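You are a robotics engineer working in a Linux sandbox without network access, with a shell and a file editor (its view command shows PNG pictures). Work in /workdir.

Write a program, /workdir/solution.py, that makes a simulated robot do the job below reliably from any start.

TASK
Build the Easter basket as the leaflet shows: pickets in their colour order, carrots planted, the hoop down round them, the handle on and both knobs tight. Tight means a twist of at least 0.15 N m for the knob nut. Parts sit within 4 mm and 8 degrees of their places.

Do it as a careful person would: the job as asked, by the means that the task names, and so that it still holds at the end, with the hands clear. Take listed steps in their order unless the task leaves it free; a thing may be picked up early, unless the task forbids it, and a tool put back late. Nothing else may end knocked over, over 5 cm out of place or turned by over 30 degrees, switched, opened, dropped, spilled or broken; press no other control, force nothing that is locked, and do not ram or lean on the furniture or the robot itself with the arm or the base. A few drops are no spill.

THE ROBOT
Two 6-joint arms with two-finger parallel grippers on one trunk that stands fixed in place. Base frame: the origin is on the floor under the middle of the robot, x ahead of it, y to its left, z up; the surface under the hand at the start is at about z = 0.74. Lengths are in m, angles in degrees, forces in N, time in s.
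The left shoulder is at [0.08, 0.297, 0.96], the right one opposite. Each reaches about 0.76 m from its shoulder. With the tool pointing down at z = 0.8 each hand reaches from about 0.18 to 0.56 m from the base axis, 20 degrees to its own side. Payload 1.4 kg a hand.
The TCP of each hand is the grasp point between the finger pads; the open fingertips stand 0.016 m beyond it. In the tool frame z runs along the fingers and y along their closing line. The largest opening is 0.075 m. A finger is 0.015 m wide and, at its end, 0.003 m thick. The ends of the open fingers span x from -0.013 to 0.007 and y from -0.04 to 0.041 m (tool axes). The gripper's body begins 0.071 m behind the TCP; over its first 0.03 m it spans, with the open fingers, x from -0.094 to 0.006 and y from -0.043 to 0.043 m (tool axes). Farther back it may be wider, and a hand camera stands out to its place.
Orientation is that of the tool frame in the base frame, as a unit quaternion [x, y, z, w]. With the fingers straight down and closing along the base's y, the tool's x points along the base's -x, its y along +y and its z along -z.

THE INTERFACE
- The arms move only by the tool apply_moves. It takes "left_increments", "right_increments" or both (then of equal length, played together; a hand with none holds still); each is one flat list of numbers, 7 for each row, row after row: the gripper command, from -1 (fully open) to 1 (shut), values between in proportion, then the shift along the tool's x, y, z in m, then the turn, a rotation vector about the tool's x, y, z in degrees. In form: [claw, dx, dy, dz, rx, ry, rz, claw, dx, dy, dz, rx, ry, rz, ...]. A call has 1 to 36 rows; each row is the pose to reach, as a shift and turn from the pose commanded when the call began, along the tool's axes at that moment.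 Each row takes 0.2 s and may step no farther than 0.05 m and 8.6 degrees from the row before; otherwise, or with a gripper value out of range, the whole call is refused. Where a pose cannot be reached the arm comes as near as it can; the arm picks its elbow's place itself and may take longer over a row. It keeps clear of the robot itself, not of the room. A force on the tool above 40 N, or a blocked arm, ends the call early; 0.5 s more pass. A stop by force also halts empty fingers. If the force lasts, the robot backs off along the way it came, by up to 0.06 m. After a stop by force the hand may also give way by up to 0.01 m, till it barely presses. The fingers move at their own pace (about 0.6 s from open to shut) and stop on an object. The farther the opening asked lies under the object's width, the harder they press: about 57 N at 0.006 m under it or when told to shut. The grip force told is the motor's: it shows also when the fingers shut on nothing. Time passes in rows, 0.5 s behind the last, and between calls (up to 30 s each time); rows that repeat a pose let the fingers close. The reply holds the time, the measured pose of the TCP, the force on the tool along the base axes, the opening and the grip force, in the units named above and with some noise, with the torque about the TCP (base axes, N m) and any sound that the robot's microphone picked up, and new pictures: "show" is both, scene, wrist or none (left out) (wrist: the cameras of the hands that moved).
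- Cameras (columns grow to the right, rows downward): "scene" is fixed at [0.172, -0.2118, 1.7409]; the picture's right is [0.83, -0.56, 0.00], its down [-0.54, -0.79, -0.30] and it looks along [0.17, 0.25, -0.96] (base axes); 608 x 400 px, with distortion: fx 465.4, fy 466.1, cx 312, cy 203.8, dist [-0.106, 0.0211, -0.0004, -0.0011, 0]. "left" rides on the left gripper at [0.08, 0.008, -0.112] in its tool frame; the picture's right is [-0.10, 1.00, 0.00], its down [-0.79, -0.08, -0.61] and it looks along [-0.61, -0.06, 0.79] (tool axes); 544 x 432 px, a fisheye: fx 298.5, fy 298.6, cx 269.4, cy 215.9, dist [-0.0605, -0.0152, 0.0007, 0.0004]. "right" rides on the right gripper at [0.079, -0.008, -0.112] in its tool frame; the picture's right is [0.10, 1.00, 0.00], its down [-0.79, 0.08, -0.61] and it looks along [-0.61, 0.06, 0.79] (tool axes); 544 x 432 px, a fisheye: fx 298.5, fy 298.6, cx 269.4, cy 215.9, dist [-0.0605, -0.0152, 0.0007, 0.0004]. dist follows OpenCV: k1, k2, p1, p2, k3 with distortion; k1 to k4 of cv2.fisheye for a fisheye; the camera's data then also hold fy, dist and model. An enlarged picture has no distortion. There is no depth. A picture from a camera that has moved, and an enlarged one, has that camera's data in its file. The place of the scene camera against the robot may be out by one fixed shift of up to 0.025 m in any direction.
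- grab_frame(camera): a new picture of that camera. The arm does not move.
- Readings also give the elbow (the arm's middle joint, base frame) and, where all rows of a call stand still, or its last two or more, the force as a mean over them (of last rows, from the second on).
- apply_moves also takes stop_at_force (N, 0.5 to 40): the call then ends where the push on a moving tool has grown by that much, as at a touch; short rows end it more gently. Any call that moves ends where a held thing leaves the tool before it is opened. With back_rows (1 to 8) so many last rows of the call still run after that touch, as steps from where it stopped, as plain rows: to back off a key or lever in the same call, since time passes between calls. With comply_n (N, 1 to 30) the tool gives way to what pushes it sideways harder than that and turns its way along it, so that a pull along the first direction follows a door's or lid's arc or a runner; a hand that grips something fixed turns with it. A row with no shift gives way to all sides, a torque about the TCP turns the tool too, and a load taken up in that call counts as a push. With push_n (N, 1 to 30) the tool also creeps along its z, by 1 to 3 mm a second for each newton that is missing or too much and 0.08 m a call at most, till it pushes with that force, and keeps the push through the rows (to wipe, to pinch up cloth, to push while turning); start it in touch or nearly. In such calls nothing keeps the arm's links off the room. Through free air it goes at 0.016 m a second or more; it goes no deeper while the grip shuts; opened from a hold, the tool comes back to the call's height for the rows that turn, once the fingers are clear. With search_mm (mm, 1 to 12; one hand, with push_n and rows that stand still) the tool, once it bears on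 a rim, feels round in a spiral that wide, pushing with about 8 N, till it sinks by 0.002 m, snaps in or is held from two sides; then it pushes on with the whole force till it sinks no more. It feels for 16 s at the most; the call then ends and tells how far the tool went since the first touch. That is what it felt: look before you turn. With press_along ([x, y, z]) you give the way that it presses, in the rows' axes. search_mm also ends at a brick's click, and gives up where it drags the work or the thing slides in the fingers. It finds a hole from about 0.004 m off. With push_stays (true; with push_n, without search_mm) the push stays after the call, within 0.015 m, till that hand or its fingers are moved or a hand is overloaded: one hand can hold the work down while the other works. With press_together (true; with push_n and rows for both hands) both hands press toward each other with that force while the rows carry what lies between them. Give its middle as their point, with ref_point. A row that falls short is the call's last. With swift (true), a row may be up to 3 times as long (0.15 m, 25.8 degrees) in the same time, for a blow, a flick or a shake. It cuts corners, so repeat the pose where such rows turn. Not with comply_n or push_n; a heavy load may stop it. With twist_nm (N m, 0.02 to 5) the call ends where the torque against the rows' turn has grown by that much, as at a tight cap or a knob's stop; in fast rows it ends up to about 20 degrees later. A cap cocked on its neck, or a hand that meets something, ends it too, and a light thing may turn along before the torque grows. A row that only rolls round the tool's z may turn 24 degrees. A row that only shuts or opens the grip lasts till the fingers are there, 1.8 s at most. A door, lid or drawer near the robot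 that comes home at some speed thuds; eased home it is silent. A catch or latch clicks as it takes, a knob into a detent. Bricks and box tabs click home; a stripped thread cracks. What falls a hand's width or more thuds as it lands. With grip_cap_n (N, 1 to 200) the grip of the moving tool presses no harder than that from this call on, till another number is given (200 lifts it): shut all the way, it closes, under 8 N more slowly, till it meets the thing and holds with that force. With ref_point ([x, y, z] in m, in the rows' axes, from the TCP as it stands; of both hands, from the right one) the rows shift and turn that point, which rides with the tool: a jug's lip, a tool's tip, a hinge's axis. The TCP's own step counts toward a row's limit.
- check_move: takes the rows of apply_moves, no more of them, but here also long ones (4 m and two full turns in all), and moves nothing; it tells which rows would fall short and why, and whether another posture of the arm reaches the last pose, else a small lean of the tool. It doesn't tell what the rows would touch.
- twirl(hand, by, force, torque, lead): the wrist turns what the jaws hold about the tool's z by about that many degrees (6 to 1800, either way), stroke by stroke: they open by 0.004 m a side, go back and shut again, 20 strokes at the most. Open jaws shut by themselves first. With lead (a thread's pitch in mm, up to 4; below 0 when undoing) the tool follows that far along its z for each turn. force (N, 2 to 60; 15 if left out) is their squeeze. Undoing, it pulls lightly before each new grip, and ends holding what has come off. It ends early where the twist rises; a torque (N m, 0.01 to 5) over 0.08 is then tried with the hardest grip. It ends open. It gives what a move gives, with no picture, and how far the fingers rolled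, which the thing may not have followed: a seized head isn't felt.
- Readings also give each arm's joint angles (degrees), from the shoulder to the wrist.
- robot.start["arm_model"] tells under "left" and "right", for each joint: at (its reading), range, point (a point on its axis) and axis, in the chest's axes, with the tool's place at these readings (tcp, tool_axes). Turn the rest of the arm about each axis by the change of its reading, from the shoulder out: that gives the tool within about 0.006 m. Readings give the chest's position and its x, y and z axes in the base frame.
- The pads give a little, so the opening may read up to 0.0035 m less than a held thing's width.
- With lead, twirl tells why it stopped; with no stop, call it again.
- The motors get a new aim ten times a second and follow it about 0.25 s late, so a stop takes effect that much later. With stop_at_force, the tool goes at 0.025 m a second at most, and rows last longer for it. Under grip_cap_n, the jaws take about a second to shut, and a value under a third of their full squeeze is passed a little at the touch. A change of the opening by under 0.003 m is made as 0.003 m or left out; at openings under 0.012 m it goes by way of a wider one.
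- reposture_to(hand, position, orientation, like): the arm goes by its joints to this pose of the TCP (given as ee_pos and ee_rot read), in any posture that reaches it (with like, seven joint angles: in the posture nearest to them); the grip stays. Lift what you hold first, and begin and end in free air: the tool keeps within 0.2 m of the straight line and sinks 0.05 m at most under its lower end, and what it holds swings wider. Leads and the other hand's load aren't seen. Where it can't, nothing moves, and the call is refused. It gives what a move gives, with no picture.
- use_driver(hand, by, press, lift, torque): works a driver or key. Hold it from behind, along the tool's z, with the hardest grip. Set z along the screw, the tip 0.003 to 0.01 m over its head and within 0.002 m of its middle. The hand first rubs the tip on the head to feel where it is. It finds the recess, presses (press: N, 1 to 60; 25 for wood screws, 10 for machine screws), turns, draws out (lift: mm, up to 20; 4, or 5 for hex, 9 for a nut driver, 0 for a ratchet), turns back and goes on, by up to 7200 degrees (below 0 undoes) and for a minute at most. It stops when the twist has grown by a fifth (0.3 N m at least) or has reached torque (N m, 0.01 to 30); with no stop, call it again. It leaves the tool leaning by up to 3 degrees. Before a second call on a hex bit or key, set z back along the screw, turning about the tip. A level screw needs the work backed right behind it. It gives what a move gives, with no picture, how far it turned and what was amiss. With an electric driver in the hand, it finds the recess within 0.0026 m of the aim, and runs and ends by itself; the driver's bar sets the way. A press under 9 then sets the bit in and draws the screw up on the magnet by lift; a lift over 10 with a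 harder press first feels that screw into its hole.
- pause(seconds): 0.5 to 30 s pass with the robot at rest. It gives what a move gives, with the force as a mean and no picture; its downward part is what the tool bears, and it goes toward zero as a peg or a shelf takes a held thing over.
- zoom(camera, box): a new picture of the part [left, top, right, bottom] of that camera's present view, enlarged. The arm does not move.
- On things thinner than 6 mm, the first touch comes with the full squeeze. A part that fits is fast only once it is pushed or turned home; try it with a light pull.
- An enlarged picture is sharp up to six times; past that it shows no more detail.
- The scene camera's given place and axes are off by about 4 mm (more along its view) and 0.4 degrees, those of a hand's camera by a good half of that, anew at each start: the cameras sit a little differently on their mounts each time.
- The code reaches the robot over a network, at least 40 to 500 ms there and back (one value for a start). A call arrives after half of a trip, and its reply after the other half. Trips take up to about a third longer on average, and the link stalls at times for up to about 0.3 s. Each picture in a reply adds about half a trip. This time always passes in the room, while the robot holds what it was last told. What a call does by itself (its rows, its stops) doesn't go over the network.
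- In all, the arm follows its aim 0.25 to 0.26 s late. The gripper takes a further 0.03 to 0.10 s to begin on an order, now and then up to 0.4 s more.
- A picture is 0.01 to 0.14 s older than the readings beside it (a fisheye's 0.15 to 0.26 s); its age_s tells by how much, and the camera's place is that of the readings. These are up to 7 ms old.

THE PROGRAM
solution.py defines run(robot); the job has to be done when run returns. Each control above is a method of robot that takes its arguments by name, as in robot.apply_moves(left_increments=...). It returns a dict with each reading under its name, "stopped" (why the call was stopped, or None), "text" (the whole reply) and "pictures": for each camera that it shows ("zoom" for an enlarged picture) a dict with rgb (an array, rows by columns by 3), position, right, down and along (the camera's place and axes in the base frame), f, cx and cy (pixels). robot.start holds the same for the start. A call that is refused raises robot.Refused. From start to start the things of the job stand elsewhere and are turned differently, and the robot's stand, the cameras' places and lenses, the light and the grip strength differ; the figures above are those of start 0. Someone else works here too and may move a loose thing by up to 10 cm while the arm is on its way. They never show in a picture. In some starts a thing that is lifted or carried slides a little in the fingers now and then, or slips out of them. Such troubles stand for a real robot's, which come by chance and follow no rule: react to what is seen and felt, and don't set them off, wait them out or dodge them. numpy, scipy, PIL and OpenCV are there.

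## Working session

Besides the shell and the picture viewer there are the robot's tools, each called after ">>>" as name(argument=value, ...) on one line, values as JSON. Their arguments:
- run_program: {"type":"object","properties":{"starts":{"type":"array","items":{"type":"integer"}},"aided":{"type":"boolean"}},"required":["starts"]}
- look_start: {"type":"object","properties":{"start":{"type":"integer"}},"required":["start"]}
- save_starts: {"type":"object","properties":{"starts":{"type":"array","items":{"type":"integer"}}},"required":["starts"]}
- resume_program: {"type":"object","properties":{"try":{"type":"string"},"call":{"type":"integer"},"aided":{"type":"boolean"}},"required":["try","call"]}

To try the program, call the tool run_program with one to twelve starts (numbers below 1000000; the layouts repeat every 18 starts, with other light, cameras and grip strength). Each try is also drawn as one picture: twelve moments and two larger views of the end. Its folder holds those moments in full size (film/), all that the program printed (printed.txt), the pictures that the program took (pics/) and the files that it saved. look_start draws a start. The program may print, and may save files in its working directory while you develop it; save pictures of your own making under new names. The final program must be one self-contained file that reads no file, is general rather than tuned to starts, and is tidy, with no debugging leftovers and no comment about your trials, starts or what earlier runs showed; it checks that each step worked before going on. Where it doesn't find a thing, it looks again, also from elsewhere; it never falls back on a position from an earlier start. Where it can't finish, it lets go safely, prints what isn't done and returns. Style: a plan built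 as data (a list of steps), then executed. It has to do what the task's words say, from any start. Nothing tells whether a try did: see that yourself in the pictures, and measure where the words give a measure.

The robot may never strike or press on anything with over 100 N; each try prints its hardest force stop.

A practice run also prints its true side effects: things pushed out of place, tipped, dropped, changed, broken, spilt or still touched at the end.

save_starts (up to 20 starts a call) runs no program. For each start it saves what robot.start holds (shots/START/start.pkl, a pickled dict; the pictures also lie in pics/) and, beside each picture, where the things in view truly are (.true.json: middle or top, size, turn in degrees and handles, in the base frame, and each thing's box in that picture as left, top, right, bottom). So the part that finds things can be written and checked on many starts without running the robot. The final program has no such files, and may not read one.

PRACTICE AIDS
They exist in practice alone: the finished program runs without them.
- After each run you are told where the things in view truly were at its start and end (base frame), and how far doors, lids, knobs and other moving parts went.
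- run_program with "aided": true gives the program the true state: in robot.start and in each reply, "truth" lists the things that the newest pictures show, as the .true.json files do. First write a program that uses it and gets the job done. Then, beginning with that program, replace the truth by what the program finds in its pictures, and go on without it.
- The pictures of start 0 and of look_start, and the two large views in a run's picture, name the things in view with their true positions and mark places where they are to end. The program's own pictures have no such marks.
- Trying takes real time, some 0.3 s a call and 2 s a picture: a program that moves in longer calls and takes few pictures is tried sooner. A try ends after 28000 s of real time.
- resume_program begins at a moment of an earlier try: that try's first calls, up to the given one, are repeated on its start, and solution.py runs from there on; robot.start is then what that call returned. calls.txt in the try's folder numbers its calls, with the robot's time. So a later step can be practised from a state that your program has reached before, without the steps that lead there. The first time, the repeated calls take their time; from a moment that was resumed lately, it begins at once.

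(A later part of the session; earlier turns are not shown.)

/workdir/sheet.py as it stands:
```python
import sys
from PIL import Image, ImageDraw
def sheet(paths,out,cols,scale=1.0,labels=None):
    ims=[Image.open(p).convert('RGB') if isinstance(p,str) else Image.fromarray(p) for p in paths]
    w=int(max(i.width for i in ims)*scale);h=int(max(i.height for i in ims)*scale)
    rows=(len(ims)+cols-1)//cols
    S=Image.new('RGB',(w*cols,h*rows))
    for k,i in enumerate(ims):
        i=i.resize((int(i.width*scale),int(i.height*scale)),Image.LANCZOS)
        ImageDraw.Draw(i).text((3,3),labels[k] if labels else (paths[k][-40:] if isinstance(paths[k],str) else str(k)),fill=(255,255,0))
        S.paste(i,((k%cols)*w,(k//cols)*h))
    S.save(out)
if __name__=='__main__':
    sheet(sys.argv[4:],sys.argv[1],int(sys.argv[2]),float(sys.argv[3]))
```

```bash
cd /workdir && cat src/j_hands.py
```

```text
LIGHT_PRESS, FIRM_PRESS = 10.0, 22.0
SWAY = doubt(0, (3, 0, 0))
TIGHT_TWIST, JOINT_DRAG, TWIST_PER_DEGREE = 0.15, 0.1, 0.01
TIGHT_READING = 1.35 * TIGHT_TWIST + JOINT_DRAG


class Handler(Finder):
    """Takes things and puts them into their seats."""

    def approach(self, hand, thing, grasp, variant, by_seat=False):
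        """Bring the open fingers round a thing, looking on the way; they are turned as it is, or else as its seat is."""
        def tool(back):
            return (thing.leaning(grasp.at[2, 3]) if by_seat else thing.pose()) @ variant @ grasp.at @ at_mm(z=-back)

        self.partner(hand).park()
        hand.travel(tool(grasp.approach), grasp.open)
        self.look(hand, thing.parent, thing)
        if np.linalg.norm(gap(tool(0), hand.pose())[:2]) > 3 * MM:
            hand.glide(tool(grasp.approach), free=True)
            self.look(hand, thing.parent, thing)
        hand.glide(tool(18), 4 * MM, free=True)
        self.look_closely(hand, thing.parent, thing)
        if thing.askew and hand.room(hand.body(), tool(0), self.cell.hindrances(thing), floor=TABLE - 3 * MM) < 0:
            raise Trouble(f"the {thing.name} lies otherwise than it seemed")
        hand.glide(tool(0), 4 * MM)

    def look_closely(self, hand, host, thing):
        self.look(hand, host, thing, marks=thing.corners() if thing.shape.size < SMALL else None)

    def pinch(self, hand, thing, grasp, variant):
        """Shut the fingers on a thing."""
        self.look_closely(hand, thing.parent, thing)
        tool = thing.pose() @ variant @ grasp.at
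        if np.linalg.norm(gap(tool, hand.pose())[:3] * (1, 1, 0.6)) > 1.2 * MM:
            hand.glide(tool, 2 * MM)
        hand.grip(grasp.shut)
        if not hand.holds(grasp):
            raise Trouble(f"the fingers missed the {thing.name}")

    def take(self, hand, thing, grasp, variant):
        try:
            self.approach(hand, thing, grasp, variant)
            self.pinch(hand, thing, grasp, variant)
        except Trouble:
            grasp.cost += 0.7 * thing.found
            self.withdraw(hand, grasp)
            raise
        self.hold(hand, thing, grasp, variant)

    def hold(self, hand, thing, grasp, variant):
        """The fingers have closed and centred the thing between them; lift it clear."""
        depth, host, seat = thing.depth(), thing.parent, thing.seat
        off = gap(variant @ grasp.at, inverse(thing.pose()) @ hand.pose()) * (1, 0, 1, 0, 1, 0) * (not grasp.rough)
        at = inverse(nudged(grasp.at if thing.kind.round else variant @ grasp.at, off))
        thing.put(hand, at, doubt_at(at, (1, 0.2, 1 + grasp.rough), grasp.wobble))
        hand.grasp, hand.failures, thing.fallen = grasp, 0, False
        if seat:
            self.jostle(host)
            if seat.miss(thing).lean > 1.2 and not thing.kind.round:
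                hand.glide(seat.righted(thing) @ inverse(thing.at), 2 * MM)
        start = hand.pose()
        clear, extra = at_mm(z=depth + 14) @ start, 0.0
        if slack_of(hand.reading_for(clear)) < -1:
            clear = hand.raised(start, (depth + 14) * MM)
        for _ in range(3):
            hand.glide(shift(z=extra) @ clear, 3 * MM)
            missing = clear[2, 3] - hand.pose()[2, 3]
            if missing < 7 * MM:
                break
            extra += missing
        if seat and self.cell.seems_lifted(self.wide_view(hand), seat, clear[2, 3] - start[2, 3]):
            hand.glide(start, 3 * MM)
            self.settle(thing, seat)
            self.jostle(host, 5)
            self.let_go(hand, grasp)
            raise Trouble(f"the {thing.name} sticks in the {host.name}")
        self.look_closely(hand, host, thing)

    def feel_for(self, hand, thing):
        """A thing is still in the fingers, but not as it was: measure it there anew."""
        self.rise(hand)
        view, before = self.wide_view(hand), thing.at
        for wider in (4, 16):
            thing.put(hand, before, thing.unrest() * wider + doubt(1, 2))
            if self.cell.measure(view, thing):
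                break
        else:
            thing.put(hand, before, thing.unrest())
        thing.found = True

    @staticmethod
    def jostle(thing, millimetres=0.7):
        """A touch may have shifted what the thing stands on."""
        while thing.parent:
            thing = thing.parent
        thing.loosen(doubt_at(pose(thing.at[:3, :3]), (millimetres, millimetres, 0), (0, 0, 0.6 * millimetres)))

    def let_go(self, hand, grasp):
        """Open, first just enough for a soft thing to come to rest, and draw the fingers back the way they came."""
        hand.ease()
        if hand.opening < grasp.slack:
            hand.grip(grasp.slack)
        hand.grip(grasp.open)
        hand.glide(hand.raised(hand.pose() @ at_mm(z=-grasp.approach), 0), 5 * MM)

    def withdraw(self, hand, grasp):
        """Let go, if the fingers are round anything at all."""
        if hand.room(hand.body(), hand.pose(), self.cell.cloud(hand)) < 12 * MM or hand.opening < grasp.open:
            self.let_go(hand, grasp)

    def show(self, hand, thing, seat):
        """Lift a held thing to where the other hand's camera can tell how it sits in the fingers."""
        hand.travel(hand.raised(hand.pose(), 0.09))
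        thing.loosen(thing.unrest())
        witness = self.call_witness(hand, carry(thing.pose(), seat.marks * MM))
        if witness:
            self.look(witness, seat.host)
            for onlooker in (witness, hand, witness):
                self.look_closely(onlooker, seat.host, thing)
            witness.park()

    def lower(self, hand, thing, seat, variant):
        """Bring a held thing over its seat and down past every edge on the way."""
        def tool(height, aim=(0, 0, 0)):
            return at_mm(z=height) @ seat.pose() @ at_mm(*aim[:2]) @ about("z", aim[2]) @ variant @ inverse(thing.at)

        def marks(level):
            around = block((-25, 25), (-25, 25), (-12 - 70 * seat.over_post, 25))
            return carry(at_mm(z=level) @ seat.pose(), (seat.marks[:, None] + around).reshape(-1, 3) * MM)

        def watch(level):
            for onlooker in filter(None, (witness, hand)):
                self.look(onlooker, seat.host, thing, marks=marks(level))

        self.partner(hand).park()
        hand.travel(tool(seat.hover))
        self.look(hand, seat.host, thing)
        witness = seat.host and self.call_witness(hand, carry(at_mm(z=seat.levels[-1]) @ seat.pose(), seat.marks * MM),
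                                                  tool(seat.release - 6))
        for level in seat.levels:
            blocked, drift = [], np.zeros(3)
            for attempt in range(21):
                if attempt % 7 == 2 and not (witness or seat.over_post):
                    hand.glide(tool(seat.hover), 3 * MM)
                    self.show(hand, thing, seat)
                    hand.travel(tool(seat.hover))
                    blocked, drift = [], np.zeros(3)
                aim, anew = seat.next_aim(blocked), len(blocked) % 3 == 0 or len(blocked) == 1
                hand.glide(tool(level + (13 if anew else 8), aim - drift), 3 * MM)
                if anew:
                    watch(level)
                hand.glide(tool(level - 8, aim - drift), 4 * MM)
                self.jostle(seat.host)
                if seat.spin:
                    watch(level)
                miss = seat.miss(thing)
                if miss.height < max(level - 3.5, seat.release + 1.5):
                    break
                blocked.append(np.array([miss.x, miss.y, miss.turn]))
                drift += np.clip(blocked[-1] - aim, -1, 1) * (0.4, 0.4, 0.4 * (len(seat.marks) > 1))
                thing.loosen(thing.unrest() / 100)
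            else:
                hand.glide(tool(seat.hover), 3 * MM)
                raise Trouble(f"the {thing.name} does not go down")
        for push in (3, 4, 6):
            if not seat.spin:
                hand.glide(tool(seat.release - push * (seat.release == 0)), 2 * MM)
            if seat.miss(thing).height < seat.release + max(seat.leeway, push):
                return
            thing.loosen(thing.unrest() / 10)
            watch(seat.release)
        hand.glide(tool(seat.hover), 3 * MM)
        raise Trouble(f"the {thing.name} stops short of its seat")

    def place(self, hand, thing, seat, variant):
        self.lower(hand, thing, seat, variant)
        if seat.host:
            self.settle(thing, seat, variant)
        else:
            miss = seat.at @ variant @ inverse(thing.pose())
            at = spun(seat.at @ variant, seat.at[:3, 3], yaw_of(miss))
            at[:2, 3] = thing.pose()[:2, 3]
            thing.put(None, at, doubt_at(pose(at[:3, :3]), (5, 5, 0.2), (0.05, 0.05, 3)))
        self.let_go(hand, hand.grasp)
        self.look(hand, seat.host, thing)
        if seat.host and not seat.has(thing):
            raise Lost(thing)

    def screw_on(self, hand, nut, seat, variant):
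        """Set a nut on its stud and give it a first turn."""
        self.lower(hand, nut, seat, variant)
        self.settle(nut, seat, at_mm(z=seat.release))
        try:
            self.partner(hand).park()
            self.stroke(hand, nut, seat.spin)
        finally:
            self.let_go(hand, hand.grasp)

    def stroke(self, hand, nut, degrees, at_once=20):
        """Turn a gripped nut; returns the turn made and the twist felt.

        Near the end it goes slowly and presses hard, since a jerk of the basket would tip the carrots.
        """
        start, done, twist = hand.pose(), 0.0, 0.0
        axis = carry(start, carry(inverse(start), nut.middle()) * (1, 0, 1))
        while done < degrees and twist < TIGHT_READING:
            free = (nut.seat.miss(nut).height - 1.5) / PITCH * 360
            step = min(degrees - done, max(free, np.clip((TIGHT_READING - twist) / TWIST_PER_DEGREE, 4, at_once)))
            pace, press = (7, LIGHT_PRESS) if free >= step else (3.5, FIRM_PRESS)
            angles = np.r_[np.linspace(done, done + step, int(step / pace) + 2)[1:], [done + step] * 2]
            hand.sweep([spun(start, axis, a) for a in angles], press=press)
            done, twist = done + step, hand.moment[2]
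            nut.at = nut.at @ at_mm(z=-step / 360 * PITCH)
        nut.loosen(doubt((0, 0, 0.15), 0))
        self.jostle(nut, 2.5)
        return done, twist

    def way_to_turn(self, nut):
        """The hand, grasp, variant and stroke for a nut; from steeply above if it can be, since a slanting wrist presses less."""
        for limit in (1, np.inf):
            grasps = [grasp for grasp in nut.kind.grasps if grasp.cost <= limit and not grasp.rough]
            ways = [(*plan_touch(self.cell, nut, grasps, spin), spin) for spin in (165, 135, 105, 75, 45)]
            cost, *way = min(ways, key=lambda way: way[0] + 700 / way[-1])
            if cost < np.inf:
                return way
        raise Trouble("no way to turn the knob nut")

    def tighten(self, nut, seat):
        """Screw a nut down stroke by stroke, till it resists with the twist that is asked for.

        A finger that meets the handle feels the same, so the nut must resist once more at the start of a new grip.
        """
        (hand, grasp, variant, spin), twist = self.way_to_turn(nut), 0.0
        try:
            self.approach(hand, nut, grasp, variant)
            for _ in range(int(11 * 360 / spin)):
                self.pinch(hand, nut, grasp, variant)
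                proving = twist >= TIGHT_READING
                done, twist = self.stroke(hand, nut, 26, 6) if proving else self.stroke(hand, nut, spin)
                if proving and twist >= TIGHT_READING:
                    print(f"A knob nut is tight: the wrist reads {twist:.2f} N m.")
                    return
                hand.ease()
                hand.grip(grasp.open)
                self.look_closely(hand, seat.host, nut)
                way_back = np.r_[np.arange(done - 15, 0, -15), 0, 0]
                hand.sweep([nut.pose() @ about("z", -a) @ variant @ grasp.at for a in way_back], swift=True)
            raise Trouble("the knob nut does not get tight")
        finally:
            self.withdraw(hand, grasp)

    def overhang(self, picket):
        """How far (mm) the tip of a planted picket may lie outward of upright."""
        place, spread = self.cell.belief.expect(self.base, picket)
        tip = at_mm(z=PICKET_LENGTH)
        sideways = seen_from(tip)[1]
        return (abs((place @ tip)[1, 3]) + 2 * np.sqrt(sideways @ spread @ sideways)) / MM - ROW_Y

    def straighten(self, thing):
        """Set a planted thing upright: a carrot by a light pinch, a picket by a push with the outer one of the open fingers."""
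        seat, soft = thing.seat, thing in self.carrots
        grasps = CARROT_TOP_GRASPS if soft else [g for g in thing.kind.grasps if not g.rough]
        _, hand, grasp, variant = plan_touch(self.cell, thing, grasps)
        if hand:
            inward = at_mm(y=-np.sign(seat.at[1, 3]) * ((grasp.open - grasp.width) / 2 + 0.5))
            try:
                self.approach(hand, thing, grasp, variant, by_seat=True)
                for _ in range(1 + 2 * soft):
                    with contextlib.suppress(Stopped):
                        if soft:
                            hand.grip(grasp.shut)
                        hand.glide(seat.pose() @ inward @ variant @ grasp.at, 1.5 * MM)
                        break
            finally:
                self.withdraw(hand, grasp)
            self.settle(thing, seat)
            thing.loosen(SWAY)
            self.look_closely(hand, seat.host, thing)

    def stand_up(self, carrot, seat):
        """Straighten a carrot that has tipped in its hole; returns whether it had."""
        tipped = seat.miss(carrot).lean > 3.5 or not seat.has(carrot)
        if tipped:
            self.straighten(carrot)
        return tipped

    def swing_out(self, handle):
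        """Hook the foot of the handle that is nearer to the robot, and swing it outward. Returns whether there was room."""
        now, room = handle.pose(), table_room(self.cell, handle)
        end, side = np.where(now[0, :2] > 0, -1, 1)
        for angle in (24, 18, 12):
            goal = Seat(None, spun(now, carry(now, (-end * POST_X * MM, 0, 0)), end * side * angle), lift=0)
            leading = carry(goal.at, np.linspace((0, -side * 9, 0), (end * 92, -side * 9, 0), 8) * MM)
            clear = room[cell_of(leading)].min() > 6 * MM
            moves = clear and plan_moves(self.cell, handle, goal, hooks=handle_hooks(end, side))[1]
            if moves:
                _, hand, hook, variant = moves[0]
                try:
                    self.approach(hand, handle, hook, variant)
                    hand.glide(goal.at @ hook.at @ at_mm(z=3), 4 * MM)
                    handle.put(None, goal.at, 2 * handle.unrest())
                finally:
                    self.withdraw(hand, hook)
                self.look(hand, handle)
                return True
        return False

    def stops(self, thing, goal, margin=18 * MM, count=60, release=0.0):
        """Where the thing might be put down on its way, to be taken anew."""
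        seats = [seat for seat in self.free_seats(thing) if seat is not goal and seat is not thing.seat]
        room, rng = table_room(self.cell, thing), np.random.default_rng(0)
        for rest in thing.kind.rests[thing in self.pickets + self.carrots:]:
            poses, left = resting_places(room, thing.kind, rest, 5, range(0, 360, 30))
            seats += [Seat(None, at, release=release, lift=16 + release) for at in rng.permutation(poses[left > margin])[:count]]
        return seats

    def spare_place(self, thing):
        """Where a thing can be put aside: in its rack, or else nearby on the table, and clear of what has fallen."""
        def drawback(seat):
            fallen = [t for t in self.cell.things if t.fallen and t is not thing]
            apart = [np.linalg.norm((seat.pose()[:3, 3] - t.middle())[:2]) for t in [thing] + fallen]
            return apart[0] - bool(seat.host) + 2 * (seat in self.goals) + 40 * max(0.1 - min(apart[1:], default=1), 0)

        for margin, count, release in ((18 * MM, 60, 0), (6 * MM, 300, 0), (18 * MM, 60, 12), (18 * MM, 60, 24)):
            for seat in sorted(self.stops(thing, None, margin, count, release), key=drawback):
                if plan_moves(self.cell, thing, seat)[1]:
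                    return seat
        raise Trouble(f"no room for the {thing.name}")

    def moves_for(self, thing, goal):
        cost, moves = plan_moves(self.cell, thing, goal)
        if cost < 12 + 2 * (thing.parent in self.hands) or moves and thing is self.base:
            return cost, moves
        return plan_moves(self.cell, thing, goal, self.stops(thing, goal))

    def bring(self, thing, goal, finish):
        """Take the thing and carry it to its goal, by way of stops if need be; `finish` puts it there."""
        for _ in range(8):
            moves = self.moves_for(thing, goal)[1]
            if not moves:
                raise Trouble(f"no way to bring the {thing.name}")
            seat, hand, grasp, variant = moves[thing.parent in self.hands]
            if thing.parent is not hand:
                self.take(hand, thing, grasp, variant)
            elif seat is goal:
                hand.failures += 1
                return finish(hand, thing, seat, variant)
            else:
                seat.failures += 1
                self.place(hand, thing, seat, variant)
                seat.failures -= 1
        raise Trouble(f"the {thing.name} does not get to its place")
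```

```bash
cd /workdir && cat src/k_build.py
```

```text
# ---------------------------------------------------------------- the plan

Step = collections.namedtuple("Step", "title parts seat action finish fetch prepare last_move",
                              defaults=("place", None, None, None, False))
PATIENCE, BOTHER = 12, 1.5
SUNK, INTO_HOLE = PLATE - HOLE_DEPTH, {"levels": [HOLE_DEPTH]}
OVER_POSTS = {"marks": [(-POST_X, 0, 0), (POST_X, 0, 0)], "over_post": True}
NUT_SEAT = POST_TOP + HANDLE_FOOT

PLAN = [
    Step("far row of pickets", [(f"{c} picket", (x, ROW_Y, SUNK)) for c, x in zip(COLOURS[::-1], SLOT_X)], INTO_HOLE),
    Step("outer carrots", [("carrot", (x, 0, SUNK)) for x in HOLE_X[::2]], INTO_HOLE, finish="stand_up"),
    Step("middle carrot", [("carrot", (HOLE_X[1], 0, SUNK))], INTO_HOLE, finish="stand_up"),
    Step("near row of pickets", [(f"{c} picket", (x, -ROW_Y, SUNK)) for c, x in zip(COLOURS, SLOT_X)], INTO_HOLE),
    Step("hoop", [("hoop", (0, 0, SHOULDER))],
         {"levels": [STUD_TOP - SHOULDER, POST_TOP - SHOULDER], "release": 27.0, **OVER_POSTS}, prepare="straighten_pickets"),
    Step("handle", [("handle", (0, 0, POST_TOP))], {"levels": [STUD_TOP - POST_TOP], **OVER_POSTS},
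         fetch="draw_out", prepare="straighten_carrots", last_move=True),
    Step("knobs", [("knob nut", (x, 0, NUT_SEAT)) for x in (-POST_X, POST_X)],
         {"levels": [STUD_TOP - NUT_SEAT], "release": 6.0, "over_post": True, "spin": 75}, "screw_on", "tighten"),
]


class Builder(Handler):
    """Works through the plan."""

    def __init__(self, robot, plan):
        super().__init__(robot)
        self.plan, self.fitted, self.doubted, self.tables, self.ready_for, self.troubles = plan, {}, [], {}, None, 0
        self.seats = [[Seat(self.base, at_mm(*at), kind=self.cell.kinds[kind], **step.seat) for kind, at in step.parts]
                      for step in plan]
        self.goals = sum(self.seats, [])

    def spare(self, goal):
        return [t for t in self.cell.things if t.kind is goal.kind and t not in self.fitted.values()]

    def handicaps(self, goal):
        """The better grasps for a goal, and how narrow each is there once the rest of that step is done."""
        if goal not in self.tables:
            k = next(k for k, goals in enumerate(self.seats) if goal in goals)
            others = [carry(other.at, other.kind.shape.skin) for other in sum(self.seats[:k + 1], []) if other is not goal]
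            cloud, place = np.vstack([self.base.shape.skin, *others]), at_mm(z=goal.release) @ goal.at
            grasps = [g for g in goal.kind.grasps if g.cost < 1.6 and not g.rough][::2 if goal.spin else 1]
            variants = goal.kind.variants[::3 if goal.spin else 1]
            table = np.array([[narrowness(Body.clearance, cloud, place, goal, g, v) for v in variants] for g in grasps])
            table = table if goal.kind.round else np.minimum(table, 2)
            usable = np.isfinite(table).any(0)
            self.tables[goal] = grasps, variants[usable], table[:, usable]
        return self.tables[goal]

    def awkwardness(self, poses, goals):
        """How ill the base at each of these poses would suit the worst of these goals."""
        worst = np.zeros(len(poses))
        for goal in goals:
            if goal not in self.fitted:
                grasps, variants, table = self.handicaps(goal)
                now = [Seat(None, t.pose()) for t in self.spare(goal)]
                then = [Seat(None, at @ goal.at, goal.levels, goal.release, spin=2 * goal.spin) for at in poses]
                costs = []
                for hand in self.hands:
                    taking = reach_costs(hand, now, grasps, goal.kind.variants).min((0, 2))
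                    taking = np.minimum(taking, 5 if self.spare(goal)[0] in self.loose else 9) - [g.cost for g in grasps]
                    costs.append((taking + (reach_costs(hand, then, grasps, variants) + table).min(2)).min(1))
                worst = np.maximum(worst, np.min(costs, 0))
        return worst

    def rehearse(self, at, steps):
        """By how much the rest of these steps would be harder than easy, were the base at that pose."""
        trial = copy.deepcopy(self, {id(x): x for x in (self.cell.robot, self.tables, *self.cell.kinds.values())})
        trial.base.put(None, at, SEATED)
        excess = 0.0
        for k in steps:
            while trial.todo(k):
                cost, goal, thing = trial.next_part(trial.todo(k))
                trial.settle(thing, goal)
                trial.fitted[goal], excess = thing, excess + np.clip(cost - 3, 0, 30)
        return excess

    def station(self, k):
        """The pose in which the base suits step k best, with an eye to the later steps and to the bother of moving it."""
        base, steps = self.base, range(k, len(self.plan) if self.plan[k].last_move else k + 1)

        def rough_costs(poses):
            costs = np.minimum(self.awkwardness(poses, sum(self.seats[k:steps.stop], [])), 20)
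            order = np.argsort(costs)[:250]
            later = [np.minimum(self.awkwardness(poses[order], goals), 7) for goals in self.seats[steps.stop:]]
            return order, costs[order] + 0.6 * sum(later)

        stays = base.pose() @ base.kind.variants[:1 if self.cell.riders(base) else 2]
        options = [(cost + self.rehearse(stays[i], steps), stays[i]) for i, cost in zip(*rough_costs(stays)) if not base.parent]
        poses, room = resting_places(table_room(self.cell, base), base.kind, np.eye(4), 3, range(0, 360, 15))
        poses, room, tried = poses[room > 8 * MM], room[room > 8 * MM], []
        order, costs = rough_costs(poses) if len(poses) else ([], 0)
        for cost, i in sorted(zip(costs + 4 * np.exp(-room[order] / (12 * MM)) + BOTHER, order)):
            best = min((option[0] for option in options), default=np.inf)
            untried = all(abs(gap(at, poses[i]) * (1, 1, 0, 0, 0, 0.1)).max() > 0.02 for at in tried)
            if cost < best and len(tried) < 10 and untried:
                cost += plan_moves(self.cell, base, Seat(None, poses[i]))[0]
                if cost < best:
                    tried.append(poses[i])
                    options.append((cost + self.rehearse(poses[i], steps), poses[i]))
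        if not options:
            raise Trouble("no room for the base")
        return min(options, key=lambda option: option[0])[1]

    def set_up(self, k):
        """Put the base where it suits step k."""
        seat = Seat(None, self.station(k))
        if np.abs(seat.miss(self.base)).max() > 0.1:
            self.bring(self.base, seat, self.place)
            if self.fitted:
                self.inspect()
        if self.base.pose()[:3, 0] @ seat.at[:3, 0] < 0:
            self.base.turn_round()
        self.ready_for = k

    def todo(self, k):
        return [goal for goal in self.seats[k] if goal not in self.fitted]

    def next_part(self, goals):
        """The cost, the goal and the part: what is begun first, else the farthest goal, so that no neighbour hides it."""
        pairs = [(goal, thing) for goal in goals for thing in self.spare(goal)]
        pairs = ([(goal, thing) for goal, thing in pairs if thing.parent in self.hands and not self.occupant(goal)]
                 or [(goal, thing) for goal, thing in pairs if thing.seat is goal]
                 or [(goal, thing) for goal, thing in pairs if thing.seat in self.goals] or pairs)
        last = max((goal for goal, _ in pairs), key=lambda g: np.linalg.norm(g.pose()[:3, 3] - SHOULDER_AT["left"]))
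        parts = [(self.moves_for(thing, goal)[0], goal, thing) for goal, thing in pairs if goal is last]
        return min(parts, key=lambda part: part[0])

    def pinned(self, goal):
        """Whether the part in this goal is shut in by a knob nut or the handle; for a carrot's sake the handle may come off."""
        above = [other for other in self.goals if other.at[2, 3] > max(goal.at[2, 3], SHOULDER * MM) and self.occupant(other)]
        return any(other.spin or goal.kind.name != "carrot" or self.troubles > 2 for other in above)

    def settled(self, goal):
        """Whether a doubt of the part in this goal is to be let pass: it is shut in, or was found there time and again."""
        return self.pinned(goal) or self.fitted[goal].false_alarms > (5 if goal.kind.name == "carrot" else 2)

    def take_stock(self):
        """After trouble: notice what has left the fingers, and find whatever has got away."""
        for hand in self.hands:
            thing = hand.held()
            if thing and not hand.holds(hand.grasp):
                thing.found, thing.fallen = False, True
                thing.put(None, thing.pose(), np.zeros((6, 6)))
                self.let_go(hand, hand.grasp)
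            elif thing and not thing.found:
                self.feel_for(hand, thing)
        for goal, thing in self.fitted.items():
            if self.settled(goal) and not (thing.found and goal.has(thing)):
                self.settle(thing, goal)
                thing.found, thing.false_alarms = True, thing.false_alarms + 1
        for thing in self.loose + self.pickets + self.carrots:
            if not thing.found:
                self.locate(thing)
        planted = all(carrot.seat in self.goals and carrot.seat.has(carrot) for carrot in self.carrots)
        self.fitted = {goal: thing for goal, thing in self.fitted.items()
                       if goal.has(thing) and (planted or thing.name != "handle")}

    def clear_away(self, goals=()):
        """Put aside the parts that are in a hand or astray in the basket, unless these goals can use them."""
        held = [hand.held() for hand in self.hands if hand.held() not in (None, self.base)]
        strays = [t for t in self.cell.things if t.seat in self.goals and t not in self.fitted.values()
                  and (t.kind is not t.seat.kind or t.seat.over_post and not t.seat.spin)]
        for thing in held + strays:
            if not any(goal.kind is thing.kind and self.occupant(goal) in (None, thing) for goal in goals):
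                self.bring(thing, self.spare_place(thing), self.place)

    def can_take(self, thing, without=()):
        cell = copy.copy(self.cell)
        cell.things = [t for t in cell.things if t not in without]
        return bool(plan_moves(cell, thing, Seat(None, thing.pose(), [thing.depth()]))[1])

    def dig_out(self, thing):
        """Put aside a thing that has fallen onto others, or else the part that most likely keeps the fingers from it."""
        def distance(part):
            return cKDTree(carry(thing.pose(), thing.shape.skin)).query(carry(part.pose(), part.shape.skin))[0].min()

        def to_blame(part):
            return self.can_take(thing, [part, *self.cell.riders(part)]) and (part is not self.base or self.troubles < 3)

        fast = [t for t in self.cell.things if t.seat and (t.seat.spin or self.pinned(t.seat))]
        fast += [self.base] if thing.askew and thing.shape.size > SMALL else []
        parts = [t for t in self.cell.things if t.kind.grasps and t not in fast and distance(t) < 0.04]
        held = [hand.held() for hand in self.hands if hand.held()]
        for part in held + sorted(parts, key=lambda t: (t is not thing, not to_blame(t), t is self.base, distance(t))):
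            if part in held or self.can_take(part):
                self.bring(part, self.spare_place(part), self.place)
                if part is self.base and thing.askew:
                    raise Lost(thing)
                return
        raise Trouble(f"the {thing.name} lies where it cannot be taken")

    def draw_out(self, handle):
        """Close to the robot's trunk there is no room for the open fingers."""
        for _ in range(4):
            cramped = not handle.parent and lean_of(handle.pose()) < 10 and handle.middle()[0] < 0.26
            if not (cramped and plan_moves(self.cell, handle, Seat(None, handle.pose()))[0] > 4 and self.swing_out(handle)):
                break

    def straighten_pickets(self):
        """A picket that leans outward in its slot would catch the hoop."""
        for picket in self.pickets:
            picket.loosen(SWAY)
        self.inspect()
        for picket in self.pickets * 2:
            if self.overhang(picket) > 2.5:
                self.clear_away()
                self.straighten(picket)

    def straighten_carrots(self):
        """Under the handle they will be out of reach."""
        for _ in range(2):
            if not any(hand.held() for hand in self.hands) and sum(self.stand_up(c, c.seat) for c in self.carrots):
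                self.inspect()

    def advance(self, k):
        """Fit one more part of step k."""
        step = self.plan[k]
        self.clear_away(self.todo(k))
        if step.fetch:
            getattr(self, step.fetch)(self.spare(self.todo(k)[0])[0])
        mending = all(map(self.occupant, self.todo(k))) and self.troubles < 3 and not self.base.parent
        if self.ready_for != k and not mending and not any(hand.held() not in (None, self.base) for hand in self.hands):
            self.set_up(k)
        if step.prepare:
            getattr(self, step.prepare)()
        cost, goal, thing = self.next_part(self.todo(k))
        if cost == np.inf and thing.parent in self.hands:
            self.bring(thing, self.spare_place(thing), self.place)
            raise Trouble(f"the {thing.name} cannot be brought with the base as it stands")
        if not (goal.has(thing) or step.finish and thing.seat is goal):
            if cost == np.inf and self.troubles % 4 < 3 and (thing.fallen or self.troubles > 1) and not self.can_take(thing):
                return self.dig_out(thing)
            if cost == np.inf and (thing.seat is goal or self.troubles % 2):
                raise Lost(thing)
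            self.bring(thing, goal, getattr(self, step.action))
        if step.finish:
            getattr(self, step.finish)(thing, goal)
        if not goal.has(thing):
            raise Trouble(f"the {thing.name} does not sit right")
        self.fitted[goal] = thing

    def inspect(self):
        """Look the basket over from both sides, and doubt each part that no view confirms."""
        verdicts = {thing: [] for thing in reversed(self.fitted.values())}
        for carrot in set(self.carrots) & set(verdicts):
            carrot.loosen(carrot.unrest() * np.repeat((0, 1), 3))
        for other in sorted(self.hands, key=lambda hand: -np.linalg.norm(hand.pose()[:3, 3] - self.base.middle())):
            hand = self.call_witness(other, carry(self.base.pose(), [(0, 0, 0.19)]))
            if hand:
                self.look(hand, self.base)
                view = self.cell.view(hand.name, self.base.corners())
                for thing, seen in verdicts.items():
                    seen.append(self.cell.measure(view, thing))
        self.doubted = [goal for goal, thing in self.fitted.items()
                        if False in verdicts[thing] and True not in verdicts[thing] or not goal.has(thing)]
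        for goal in self.doubted:
            if not self.settled(goal):
                raise Lost(self.fitted[goal])

    def undone(self):
        return [k for k in range(len(self.plan)) if self.todo(k)]

    def work(self):
        """Do the steps in their order, each checked before the next, trying again after trouble."""
        checked, record = 0, 0
        while self.troubles < PATIENCE and checked < len(self.plan):
            try:
                if not self.cell.backdrop.found:
                    self.survey()
                self.take_stock()
                k = min(self.undone(), default=len(self.plan))
                unchecked, checked = checked < k, min(checked, k)
                askew = [thing for thing in self.cell.things if thing.askew]
                if askew:
                    self.dig_out(max(askew, key=lambda thing: thing.middle()[2]))
                elif unchecked:
                    self.inspect()
                    checked = k
                else:
                    self.advance(k)
                if len(self.fitted) > record:
                    self.troubles, record = 0, len(self.fitted)
            except Trouble as trouble:
                self.troubles, self.ready_for = self.troubles + 1, None
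                print(f"Trying again: {trouble}.")

    def stand_back(self):
        """Put down what is held, and take the hands away."""
        for hand in self.hands:
            thing = hand.held()
            with contextlib.suppress(Trouble):
                if thing:
                    self.bring(thing, self.spare_place(thing), self.place)
            with contextlib.suppress(Trouble):
                if hand.held():
                    hand.glide(shift(z=TABLE - thing.corners()[:, 2].min()) @ hand.pose(), stop_at_force=8)
            with contextlib.suppress(Trouble):
                if hand.held():
                    thing.put(None, thing.pose(), SEATED)
                    self.let_go(hand, hand.grasp)
                hand.park()
```

```bash
cd /workdir && grep -n "Trying again" runs/081_start2132/log.txt | head; ls runs/081_start2132/ov | sed -n '1,400p' | awk 'NR%1==0' | grep -E "^(50[5-9]|51[0-4])" ; sed -n 1,226p src/g_cell.py
```

```text
1315:Trying again: the hoop is not where it was.
1487:Trying again: the hoop is not where it was.
1538:Trying again: the hoop is not where it was.
1598:Trying again: the hoop is not where it was.
1729:Trying again: the hoop is not where it was.
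1850:Trying again: the hoop is not where it was.
1910:Trying again: the hoop is not where it was.
2122:Trying again: the handle is not where it was.
507.jpg
508.jpg
511.jpg
512.jpg


# ---------------------------------------------------------------- looking

class Cell:
    """The robot, its cameras and the things before it."""

    def __init__(self, robot):
        self.robot, self.belief, self.things, self.kinds = robot, Belief(), [], kinds()
        self.hands = {name: Hand(self, name, robot.start) for name in HANDS}
        self.lenses = {name: Lens(picture) for name, picture in robot.start["pictures"].items()}
        self.balance = {name: table_tone(picture) for name, picture in robot.start["pictures"].items()}
        self.mounts = {name: inverse(told_pose(robot.start, name)) @ self.lenses[name].told for name in HANDS}
        self.cameras = {name: Node(self.belief, self.mounts[name], doubt(2.2, 0.25), self.hands[name]) for name in HANDS}
        self.cameras["scene"] = Node(self.belief, self.lenses["scene"].told, doubt(15, 0.5))
        self.trunk, self.backdrop = self.add("trunk"), self.add("backdrop")
        self.trunk.at, self.trunk.found, self.ground = at_mm(-10, 0, 5), True, np.zeros((0, 2))

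    def add(self, kind):
        self.things.append(Thing(self.belief, self.kinds[kind]))
        return self.things[-1]

    def call(self, method, **arguments):
        try:
            reply = getattr(self.robot, method)(**arguments)
        except self.robot.Refused as refusal:
            raise Trouble(f"{method} was refused: {refusal}") from None
        for name, hand in self.hands.items():
            if name + "_force" in reply:
                hand.read(reply)
        return reply

    def riders(self, node):
        return [thing for thing in self.things if thing.rides_on(node)]

    def scenery(self, without):
        """Surface points of all things, less one and what rides on it."""
        return np.vstack([carry(t.pose(), t.shape.skin) for t in self.things
                          if t.found and t is not without and not t.rides_on(without)])

    def hindrances(self, thing):
        """Surface points of all that is in the way of taking a thing; the fingertips may graze what it has fallen on."""
        return self.scenery(thing) - (0, 0, 3 * MM * thing.askew)

    def cloud(self, hand):
        """Surface points of all that stands in this hand's way."""
        return np.vstack([self.scenery(hand)] + [other.berth(other.pose()) for other in self.hands.values() if other is not hand])

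    def note_ground(self, *things):
        """Where a part of the kit has stood is free table; the leaflet stands behind all of that."""
        self.ground = np.vstack([self.ground] + [t.corners()[:, :2] for t in things])
        self.backdrop.at, self.backdrop.found = shift(self.ground[:, 0].max() + 18 * MM, 0, TABLE), True

    def view(self, camera, points=None):
        """A new picture, enlarged on these points of the room if any are given."""
        if points is None:
            picture = self.call("grab_frame", camera=camera)["pictures"][camera]
        else:
            lens = self.lenses[camera]
            pixels = lens.project(carry(inverse(self.cameras[camera].pose()), points))
            half = np.clip(np.ptp(pixels, axis=0).max() / 2 + 10, 46, 150)
            middle = np.clip((pixels.min(0) + pixels.max(0)) / 2, half, lens.size - half)
            picture = self.call("zoom", camera=camera, box=[int(v) for v in (*middle - half, *middle + half)])["pictures"]["zoom"]
        view = View(camera, picture, self.balance[camera])
        if camera in self.hands:
            self.hands[camera].moved_to(joints_for(camera, view.told @ inverse(self.mounts[camera])))
            view.steady = bool(self.hands[camera].q[2] > STEADY_ELBOW)
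        return view

    def screens(self, camera, node):
        """The things that may hide a node from a camera at that pose."""
        return [(t.shape, inverse(node.pose() if t.rides_on(node) else camera) @ t.pose(), t.rides_on(node))
                for t in self.things if (t.found or t.rides_on(node)) and t not in (node, self.backdrop)]

    def fit(self, view, node, shape, spread):
        camera = self.cameras[view.camera].pose()
        hands = [(hand_shape(round(h.width)), inverse(camera) @ h.pose(), False) for h in self.hands.values() if h is not node]
        fit = track(view, shape, inverse(camera) @ node.pose(), spread + doubt(0.15, 0.1), self.screens(camera, node) + hands)
        soften = np.linalg.inv(np.eye(6) + fit.information @ self.vagueness(node, fit.place))
        fit.information, fit.pull = soften @ fit.information, soften @ fit.pull
        return fit

    def vagueness(self, node, place):
        """What one picture hardly tells: how a round thing is turned, how a standing carrot slants, and how far a small
        thing in the fingers is from the camera."""
        floor = doubt(0.08, (0.06, 0.06, 1000 if node in self.things and node.kind.round else 0.06))
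        if node.name == "carrot":
            floor = floor + (doubt_at(at_mm(z=-75), 0.3, (8, 8, 0)) if node.seat else doubt(0.4, 0.5))
        if isinstance(node.parent, Arm) and node.shape.size < SMALL:
            sight = unit(inverse(place)[:3, 3])
            aside = unit(np.cross(sight, (0, 0, 1)))
            vague = block_diag([sight * 15 * MM, np.cross(aside, sight) * 0.3 * MM], np.cross(sight, (0, 0, 10 * DEG)))
            floor = floor + vague.T @ vague
        return floor

    def accept(self, view, node, fit):
        self.belief.learn(self.cameras[view.camera], node, fit.place, fit.information, fit.pull)

    def measure(self, view, thing):
        """Learn a thing's pose from a view. False if it is not about where it is believed, None if it is out of sight."""
        expected, spread = self.belief.expect(self.cameras[view.camera], thing)
        fit = self.fit(view, thing, thing.shape, spread)
        if fit.count < (15 if fit.seen > 0.1 else 40) or np.trace(spread[:3, :3]) > (thing.shape.size / 2) ** 2:
            return None
        if fit.share < 0.85:
            wider = self.fit(view, thing, thing.shape, spread + thing.unrest())
            fit = wider if wider.share > fit.share + 0.06 and wider.count > 0.6 * fit.count else fit
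        on_posts = thing.seat is not None and thing.shape.size > SMALL
        if fit.fair < 0.7 - 0.12 * min(thing.false_alarms + on_posts, 2):
            votes = [self.measure(view, rider) for rider in self.riders(thing) if rider.found]
            return None if votes.count(True) > votes.count(False) + 1 else False
        if fit.share < 0.45:
            return None
        if fit.surprise(expected, spread + doubt(0.15, 0.1), thing.unrest()) > 14:
            held, clear = isinstance(thing.parent, Arm), fit.share > 0.92
            own = held and thing.parent.name == view.camera
            if fit.count < (100 if on_posts else 25 if own and clear else 35) or held and not (own or clear):
                return None
            thing.loosen(thing.unrest())
        self.accept(view, thing, fit)
        return True

    def seems_lifted(self, view, seat, height):
        """Whether a view shows that the host of a seat has been lifted by about that height."""
        host, fits = seat.host, []
        for at in (shift(z=height) @ host.at, host.at):
            host.at = at
            fits.append(self.fit(view, host, host.shape, doubt(3, 3)))
        fit = max(fits, key=lambda fit: fit.share * (fit.count > 25))
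        seen = self.cameras[view.camera].pose() @ fit.place @ seat.at
        return fit.count > 25 and fit.share > 0.6 and seen[2, 3] - seat.pose()[2, 3] > height / 2

    def measure_fingers(self, view):
        hand = self.hands[view.camera]
        fit = self.fit(view, hand, hand_shape(round(hand.width)), self.belief.expect(self.cameras[view.camera], hand)[1])
        if fit.share > 0.7:
            self.accept(view, hand, fit)

    def check_bearings(self, view):
        """If none of three or more large things on the table shows where it should, it is the arm that is to be doubted."""
        misses = 0
        for thing in self.things:
            if thing.found and not thing.parent and thing.shape.size > SMALL and thing not in (self.trunk, self.backdrop):
                fit = self.fit(view, thing, thing.shape, self.belief.expect(self.cameras[view.camera], thing)[1])
                if fit.count > 50 and fit.fair > 0.7:
                    return
                misses += fit.count > 50
        if misses > 2:
            self.hands[view.camera].loosen(0.2)

    def overlaps(self, thing):
        """Whether the thing is believed to be where another one is."""
        def apart(a, b):
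            return Body([(a.shape, np.eye(4))]).clearance(a.pose(), carry(b.pose(), b.shape.skin), floor=0)

        return any(min(apart(thing, t), apart(t, thing)) < -4.5 * MM
                   or t.kind is thing.kind and np.linalg.norm(t.middle() - thing.middle()) < 12 * MM for t in self.things
                   if t.found and t not in (thing, thing.parent, self.backdrop, self.trunk) and not t.rides_on(thing))

    def covered(self, view, thing, counts):
        """The pixels of a view that show such solids of other things as count."""
        mask, back = np.zeros(view.size[::-1], np.uint8), inverse(self.cameras[view.camera].pose())
        for other in self.things:
            for solid in other.shape.solids if other.found and other not in (thing, self.backdrop, self.trunk) else ():
                corners = carry(other.pose(), solid.corners)
                if counts(solid.paint, corners) and view.shows(carry(back, corners)).any():
                    cv2.fillConvexPoly(mask, cv2.convexHull(np.rint(view.project(carry(back, corners))).astype(np.int32)), 1)
        return mask

    def unexplained(self, view, thing, paint):
        """How much of a paint of the thing each pixel shows, but for that of other things."""
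        return view.painted(paint) * (1 - self.covered(view, thing, lambda other, _: other == paint))

    def votes(self, view, thing):
        """For each paint of the thing, each pixel's vote in a poll."""
        hidden = self.covered(view, thing, lambda _, corners: corners[:, 2].max() > TABLE + 25 * MM)
        shown = np.array([self.unexplained(view, thing, paint) for paint in thing.kind.paints])
        return shown - 0.8 * (1 - shown) * (1 - np.maximum(hidden, view.painted("finger")))

    def floor(self, without):
        """For each cell of AREA, the height above which a thing may show."""
        floor = np.where(AREA[..., 0] < self.backdrop.at[0, 3] - 8 * MM, TABLE, np.inf)
        points = self.scenery(without)
        points = points[points[:, 2] < TABLE + 20 * MM]
        np.maximum.at(floor, cell_of(points), points[:, 2])
        return cv2.erode(cv2.dilate(floor, np.ones((3, 3))), np.ones((5, 5))) - 2 * MM

    def unladen(self, view, thing, place):
        """The share of the parts in a rack that a view does not show, were the rack at that place."""
        middles = [carry(place @ t.at, t.shape.middle) for t in self.riders(thing)]
        if not (middles and thing.name.endswith("rack")):
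            return 0.0
        return 1 - np.max([sampled(view.painted(p), view.project(np.array(middles))) for p in (*COLOURS, "carrot")], 0).mean()

    def spot(self, view, thing, allowed, rests, seats=()):
        """Look for a thing all over a view: on the table, and in these seats or part of the way into them."""
        def suppose(seat, at):
            if seat:
                thing.put(seat.host, at, doubt((0.4, 0.4, 3 if at[2, 3] > seat.at[2, 3] else 0), 0))
                thing.loosen(thing.unrest())
            else:
                thing.put(None, at, doubt_at(pose(at[:3, :3]), (60, 60, 0.2), (0.05, 0.05, 30)))
            thing.seat = seat
            return self.belief.expect(camera, thing)

        camera, best, before = self.cameras[view.camera], (0.74, None), thing.pose()
        paint = self.unexplained(view, thing, thing.kind.paint)
        guesses = [(None, max(at @ thing.kind.variants, key=lambda turned: (turned * before)[:3, :3].sum()))
                   for at in likely_poses(view, camera.pose(), paint, thing.kind, rests, allowed)]
        guesses += [(seat, seat.at @ at_mm(z=z)) for seat in seats if seat.host.found
                    for z in np.arange(0, max(seat.levels) + 1, 6)]
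        for seat, at in guesses:
            expected, spread = suppose(seat, at)
            fit = self.fit(view, thing, thing.shape, spread if seat else doubt_at(pose(at[:3, :3]), (4, 4, 6), (1.5, 1.5, 4)))
            merit = fit.share * min(1, 0.5 + fit.seen + 0.02 * len(self.riders(thing)))
            merit -= 0.25 * self.unladen(view, thing, fit.place)
            merit += (-0.06 if at[2, 3] > seat.at[2, 3] else 0.04) if seat else 0
            if (fit.count >= 25 and merit > best[0] and not self.overlaps(thing)
                    and fit.surprise(expected, spread, doubt(100, 30)) < (100 if view.camera == "scene" else 30)):
                best = merit, fit, seat, at
        thing.put(None, before, np.zeros((6, 6)))
        if best[1]:
            suppose(*best[2:])
            self.accept(view, thing, best[1])
            thing.found = True
        return thing.found
```

```bash
cd /workdir && python3 sheet.py v/a.png 2 1.3 runs/081_start2132/ov/507.jpg runs/081_start2132/ov/508.jpg runs/081_start2132/ov/511.jpg runs/081_start2132/ov/512.jpg; sed -n 1295,1316p runs/081_start2132/log.txt | cut -c1-190; echo ...;  sed -n 1478,1488p runs/081_start2132/log.txt | cut -c1-190; echo ...; sed -n 1900,1911p runs/081_start2132/log.txt | cut -c1-190
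```

```text
[506] t889 r glide z184.2 err [-0.2  1.3  0.   0.1 -0.2 -0.3] F [-2.5 -2.6 -1.3] M [ 0.01  0.   -0.02] w 3.7 59.4
   [507] see l base share 0.93/0.95 n 349 moved [ 1.4  0.1  1.  -0.1 -0.2  0. ]
   [507] see l hoop share 0.54/0.75 n 265 moved [-0.8  0.3 -1.  -0.   0.1  0.1]
   [507] see l hoop share 0.52/0.74 n 266 moved [-0.9  0.3 -1.1 -0.1  0.2  0.1]
   [508] see r base share 0.97/0.98 n 180 moved [ 0.1  0.1 -0.1 -0.1 -0.   0.2]
   [508] see r hoop share 0.78/0.90 n 406 moved [ 0.  -0.1  0.  -0.1 -0.  -0. ]
   [508] see r hoop share 0.78/0.91 n 406 moved [ 0.1 -0.1  0.1 -0.2 -0.   0. ]
[509] t892 r glide z163.4 err [ 1.2  1.9 -0.7  0.4 -0.3 -0. ] F [ 4.   2.8 -0.3] M [-0.07  0.06  0.05] w 3.7 59.0
[510] t893 r glide z167.4 err [ 2.4  1.2  3.3  0.3 -0.4 -0.5] F [-2.8 -1.4 -1.8] M [ 0.02 -0.05  0.  ] w 3.7 59.2
   [511] see l base share 0.90/0.94 n 325 moved [ 0.1  0.3  0.5 -0.  -0.  -0. ]
   [511] see l hoop share 0.50/0.62 n 308 moved [-0.2 -0.3 -0.2 -0.4  0.1  0. ]
   [511] see l hoop share 0.50/0.61 n 304 moved [-0.3 -0.7 -0.2 -0.5  0.1  0. ]
   [512] see l base share 0.89/0.89 n 328 moved [-0.3  0.3 -0.2 -0.1 -0.  -0. ]
   [512] see l base share 0.89/0.89 n 328 moved [-0.3  0.3 -0.2 -0.1 -0.  -0. ]
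   [512] see l hoop share 0.46/0.51 n 314 moved [ 0.3 -0.3 -0.8 -0.3  0.1 -0.1]
   [512] see l hoop share 0.37/0.47 n 430 moved [ 0.9  2.7  5.3  7.7  0.  -2. ]
   [512] see l picket rack share 1.00/1.00 n 149 moved [-0.8 -0.2 -0.9 -0.2  0.2  0. ]
   [512] see l handle share 0.84/0.86 n 187 moved [ 0.3 -0.3 -0.1 -0.  -0.1 -0. ]
   [512] see l handle share 0.83/0.86 n 186 moved [ 0.6 -0.4 -0.  -0.  -0.  -0.1]
   [512] see l knob nut share 0.95/0.95 n 74 moved [ 0.5  0.1 -0.2  0.  -0.   0. ]
Trying again: the hoop is not where it was.
[513] t895 r glide z194.8 err [ 1.5 -1.8  0.2  0.2  0.  -0.2] F [-4.8 -4.  -2.2] M [ 0.04 -0.03 -0.03] w 3.7 59.3
...
   [580] see l hoop share 0.55/0.66 n 269 moved [-0.3  0.1  0.2  0.   0.1  0. ]
   [581] see l base share 0.89/0.93 n 355 moved [-0.3  0.3 -0.2 -0.  -0.1 -0. ]
   [581] see l base share 0.89/0.93 n 355 moved [-0.3  0.3 -0.2 -0.  -0.1 -0. ]
   [581] see l hoop share 0.49/0.55 n 273 moved [ 0.  -0.1 -0.2  0.3 -0.1 -0. ]
   [581] see l hoop share 0.23/0.24 n 431 moved [ 16.1   1.2  -6.2   1.9 -13.1   1. ]
   [581] see l picket rack share 1.00/1.00 n 156 moved [-0.4 -0.1 -0.7 -0.1  0.1 -0. ]
   [581] see l handle share 0.84/0.86 n 191 moved [ 0.  -0.  -0.1 -0.  -0.  -0. ]
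   [581] see l handle share 0.86/0.88 n 191 moved [ 0.1  0.  -0.  -0.  -0.  -0.1]
   [581] see l knob nut share 0.95/0.95 n 74 moved [ 0.1 -0.  -0.1  0.  -0.   0. ]
Trying again: the hoop is not where it was.
[582] t1012 r glide z202.9 err [ 0.6  1.   3.2  0.5 -0.4 -0.3] F [-4.6 -4.1 -2.8] M [ 0.06  0.   -0.01] w 3.7 59.6
...
   [722] see l hoop share 0.52/0.59 n 304 moved [-0.2 -0.2  0.3 -0.1  0.2  0.1]
   [722] see l hoop share 0.52/0.59 n 304 moved [-0.2 -0.7  0.4 -0.2  0.3  0.2]
   [723] see l base share 0.88/0.89 n 320 moved [-0.4  0.4 -0.2 -0.1 -0.1 -0. ]
   [723] see l base share 0.88/0.89 n 320 moved [-0.4  0.4 -0.2 -0.1 -0.1 -0. ]
   [723] see l hoop share 0.50/0.54 n 305 moved [-0.  -0.1  0.  -0.1  0.2 -0. ]
   [723] see l hoop share 0.37/0.42 n 428 moved [ 0.   2.5  6.3  7.8  0.3 -0.9]
   [723] see l picket rack share 1.00/1.00 n 159 moved [-0.7 -0.3 -1.  -0.2  0.2 -0. ]
   [723] see l carrot rack share 1.00/1.00 n 18 moved [-0.1 -0.1  0.  -0.   0.  -0. ]
   [723] see l handle share 0.89/0.90 n 200 moved [ 0.2 -0.2 -0.2 -0.  -0.1 -0. ]
   [723] see l knob nut share 0.97/0.97 n 74 moved [ 0.4  0.  -0.2  0.  -0.   0. ]
Trying again: the hoop is not where it was.
[724] t1243 r glide z195.3 err [ 1.7  0.6  3.2  0.3 -0.1 -0.4] F [-5.9 -4.4 -4.2] M [ 0.03 -0.05 -0.04] w 3.7 59.1
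```

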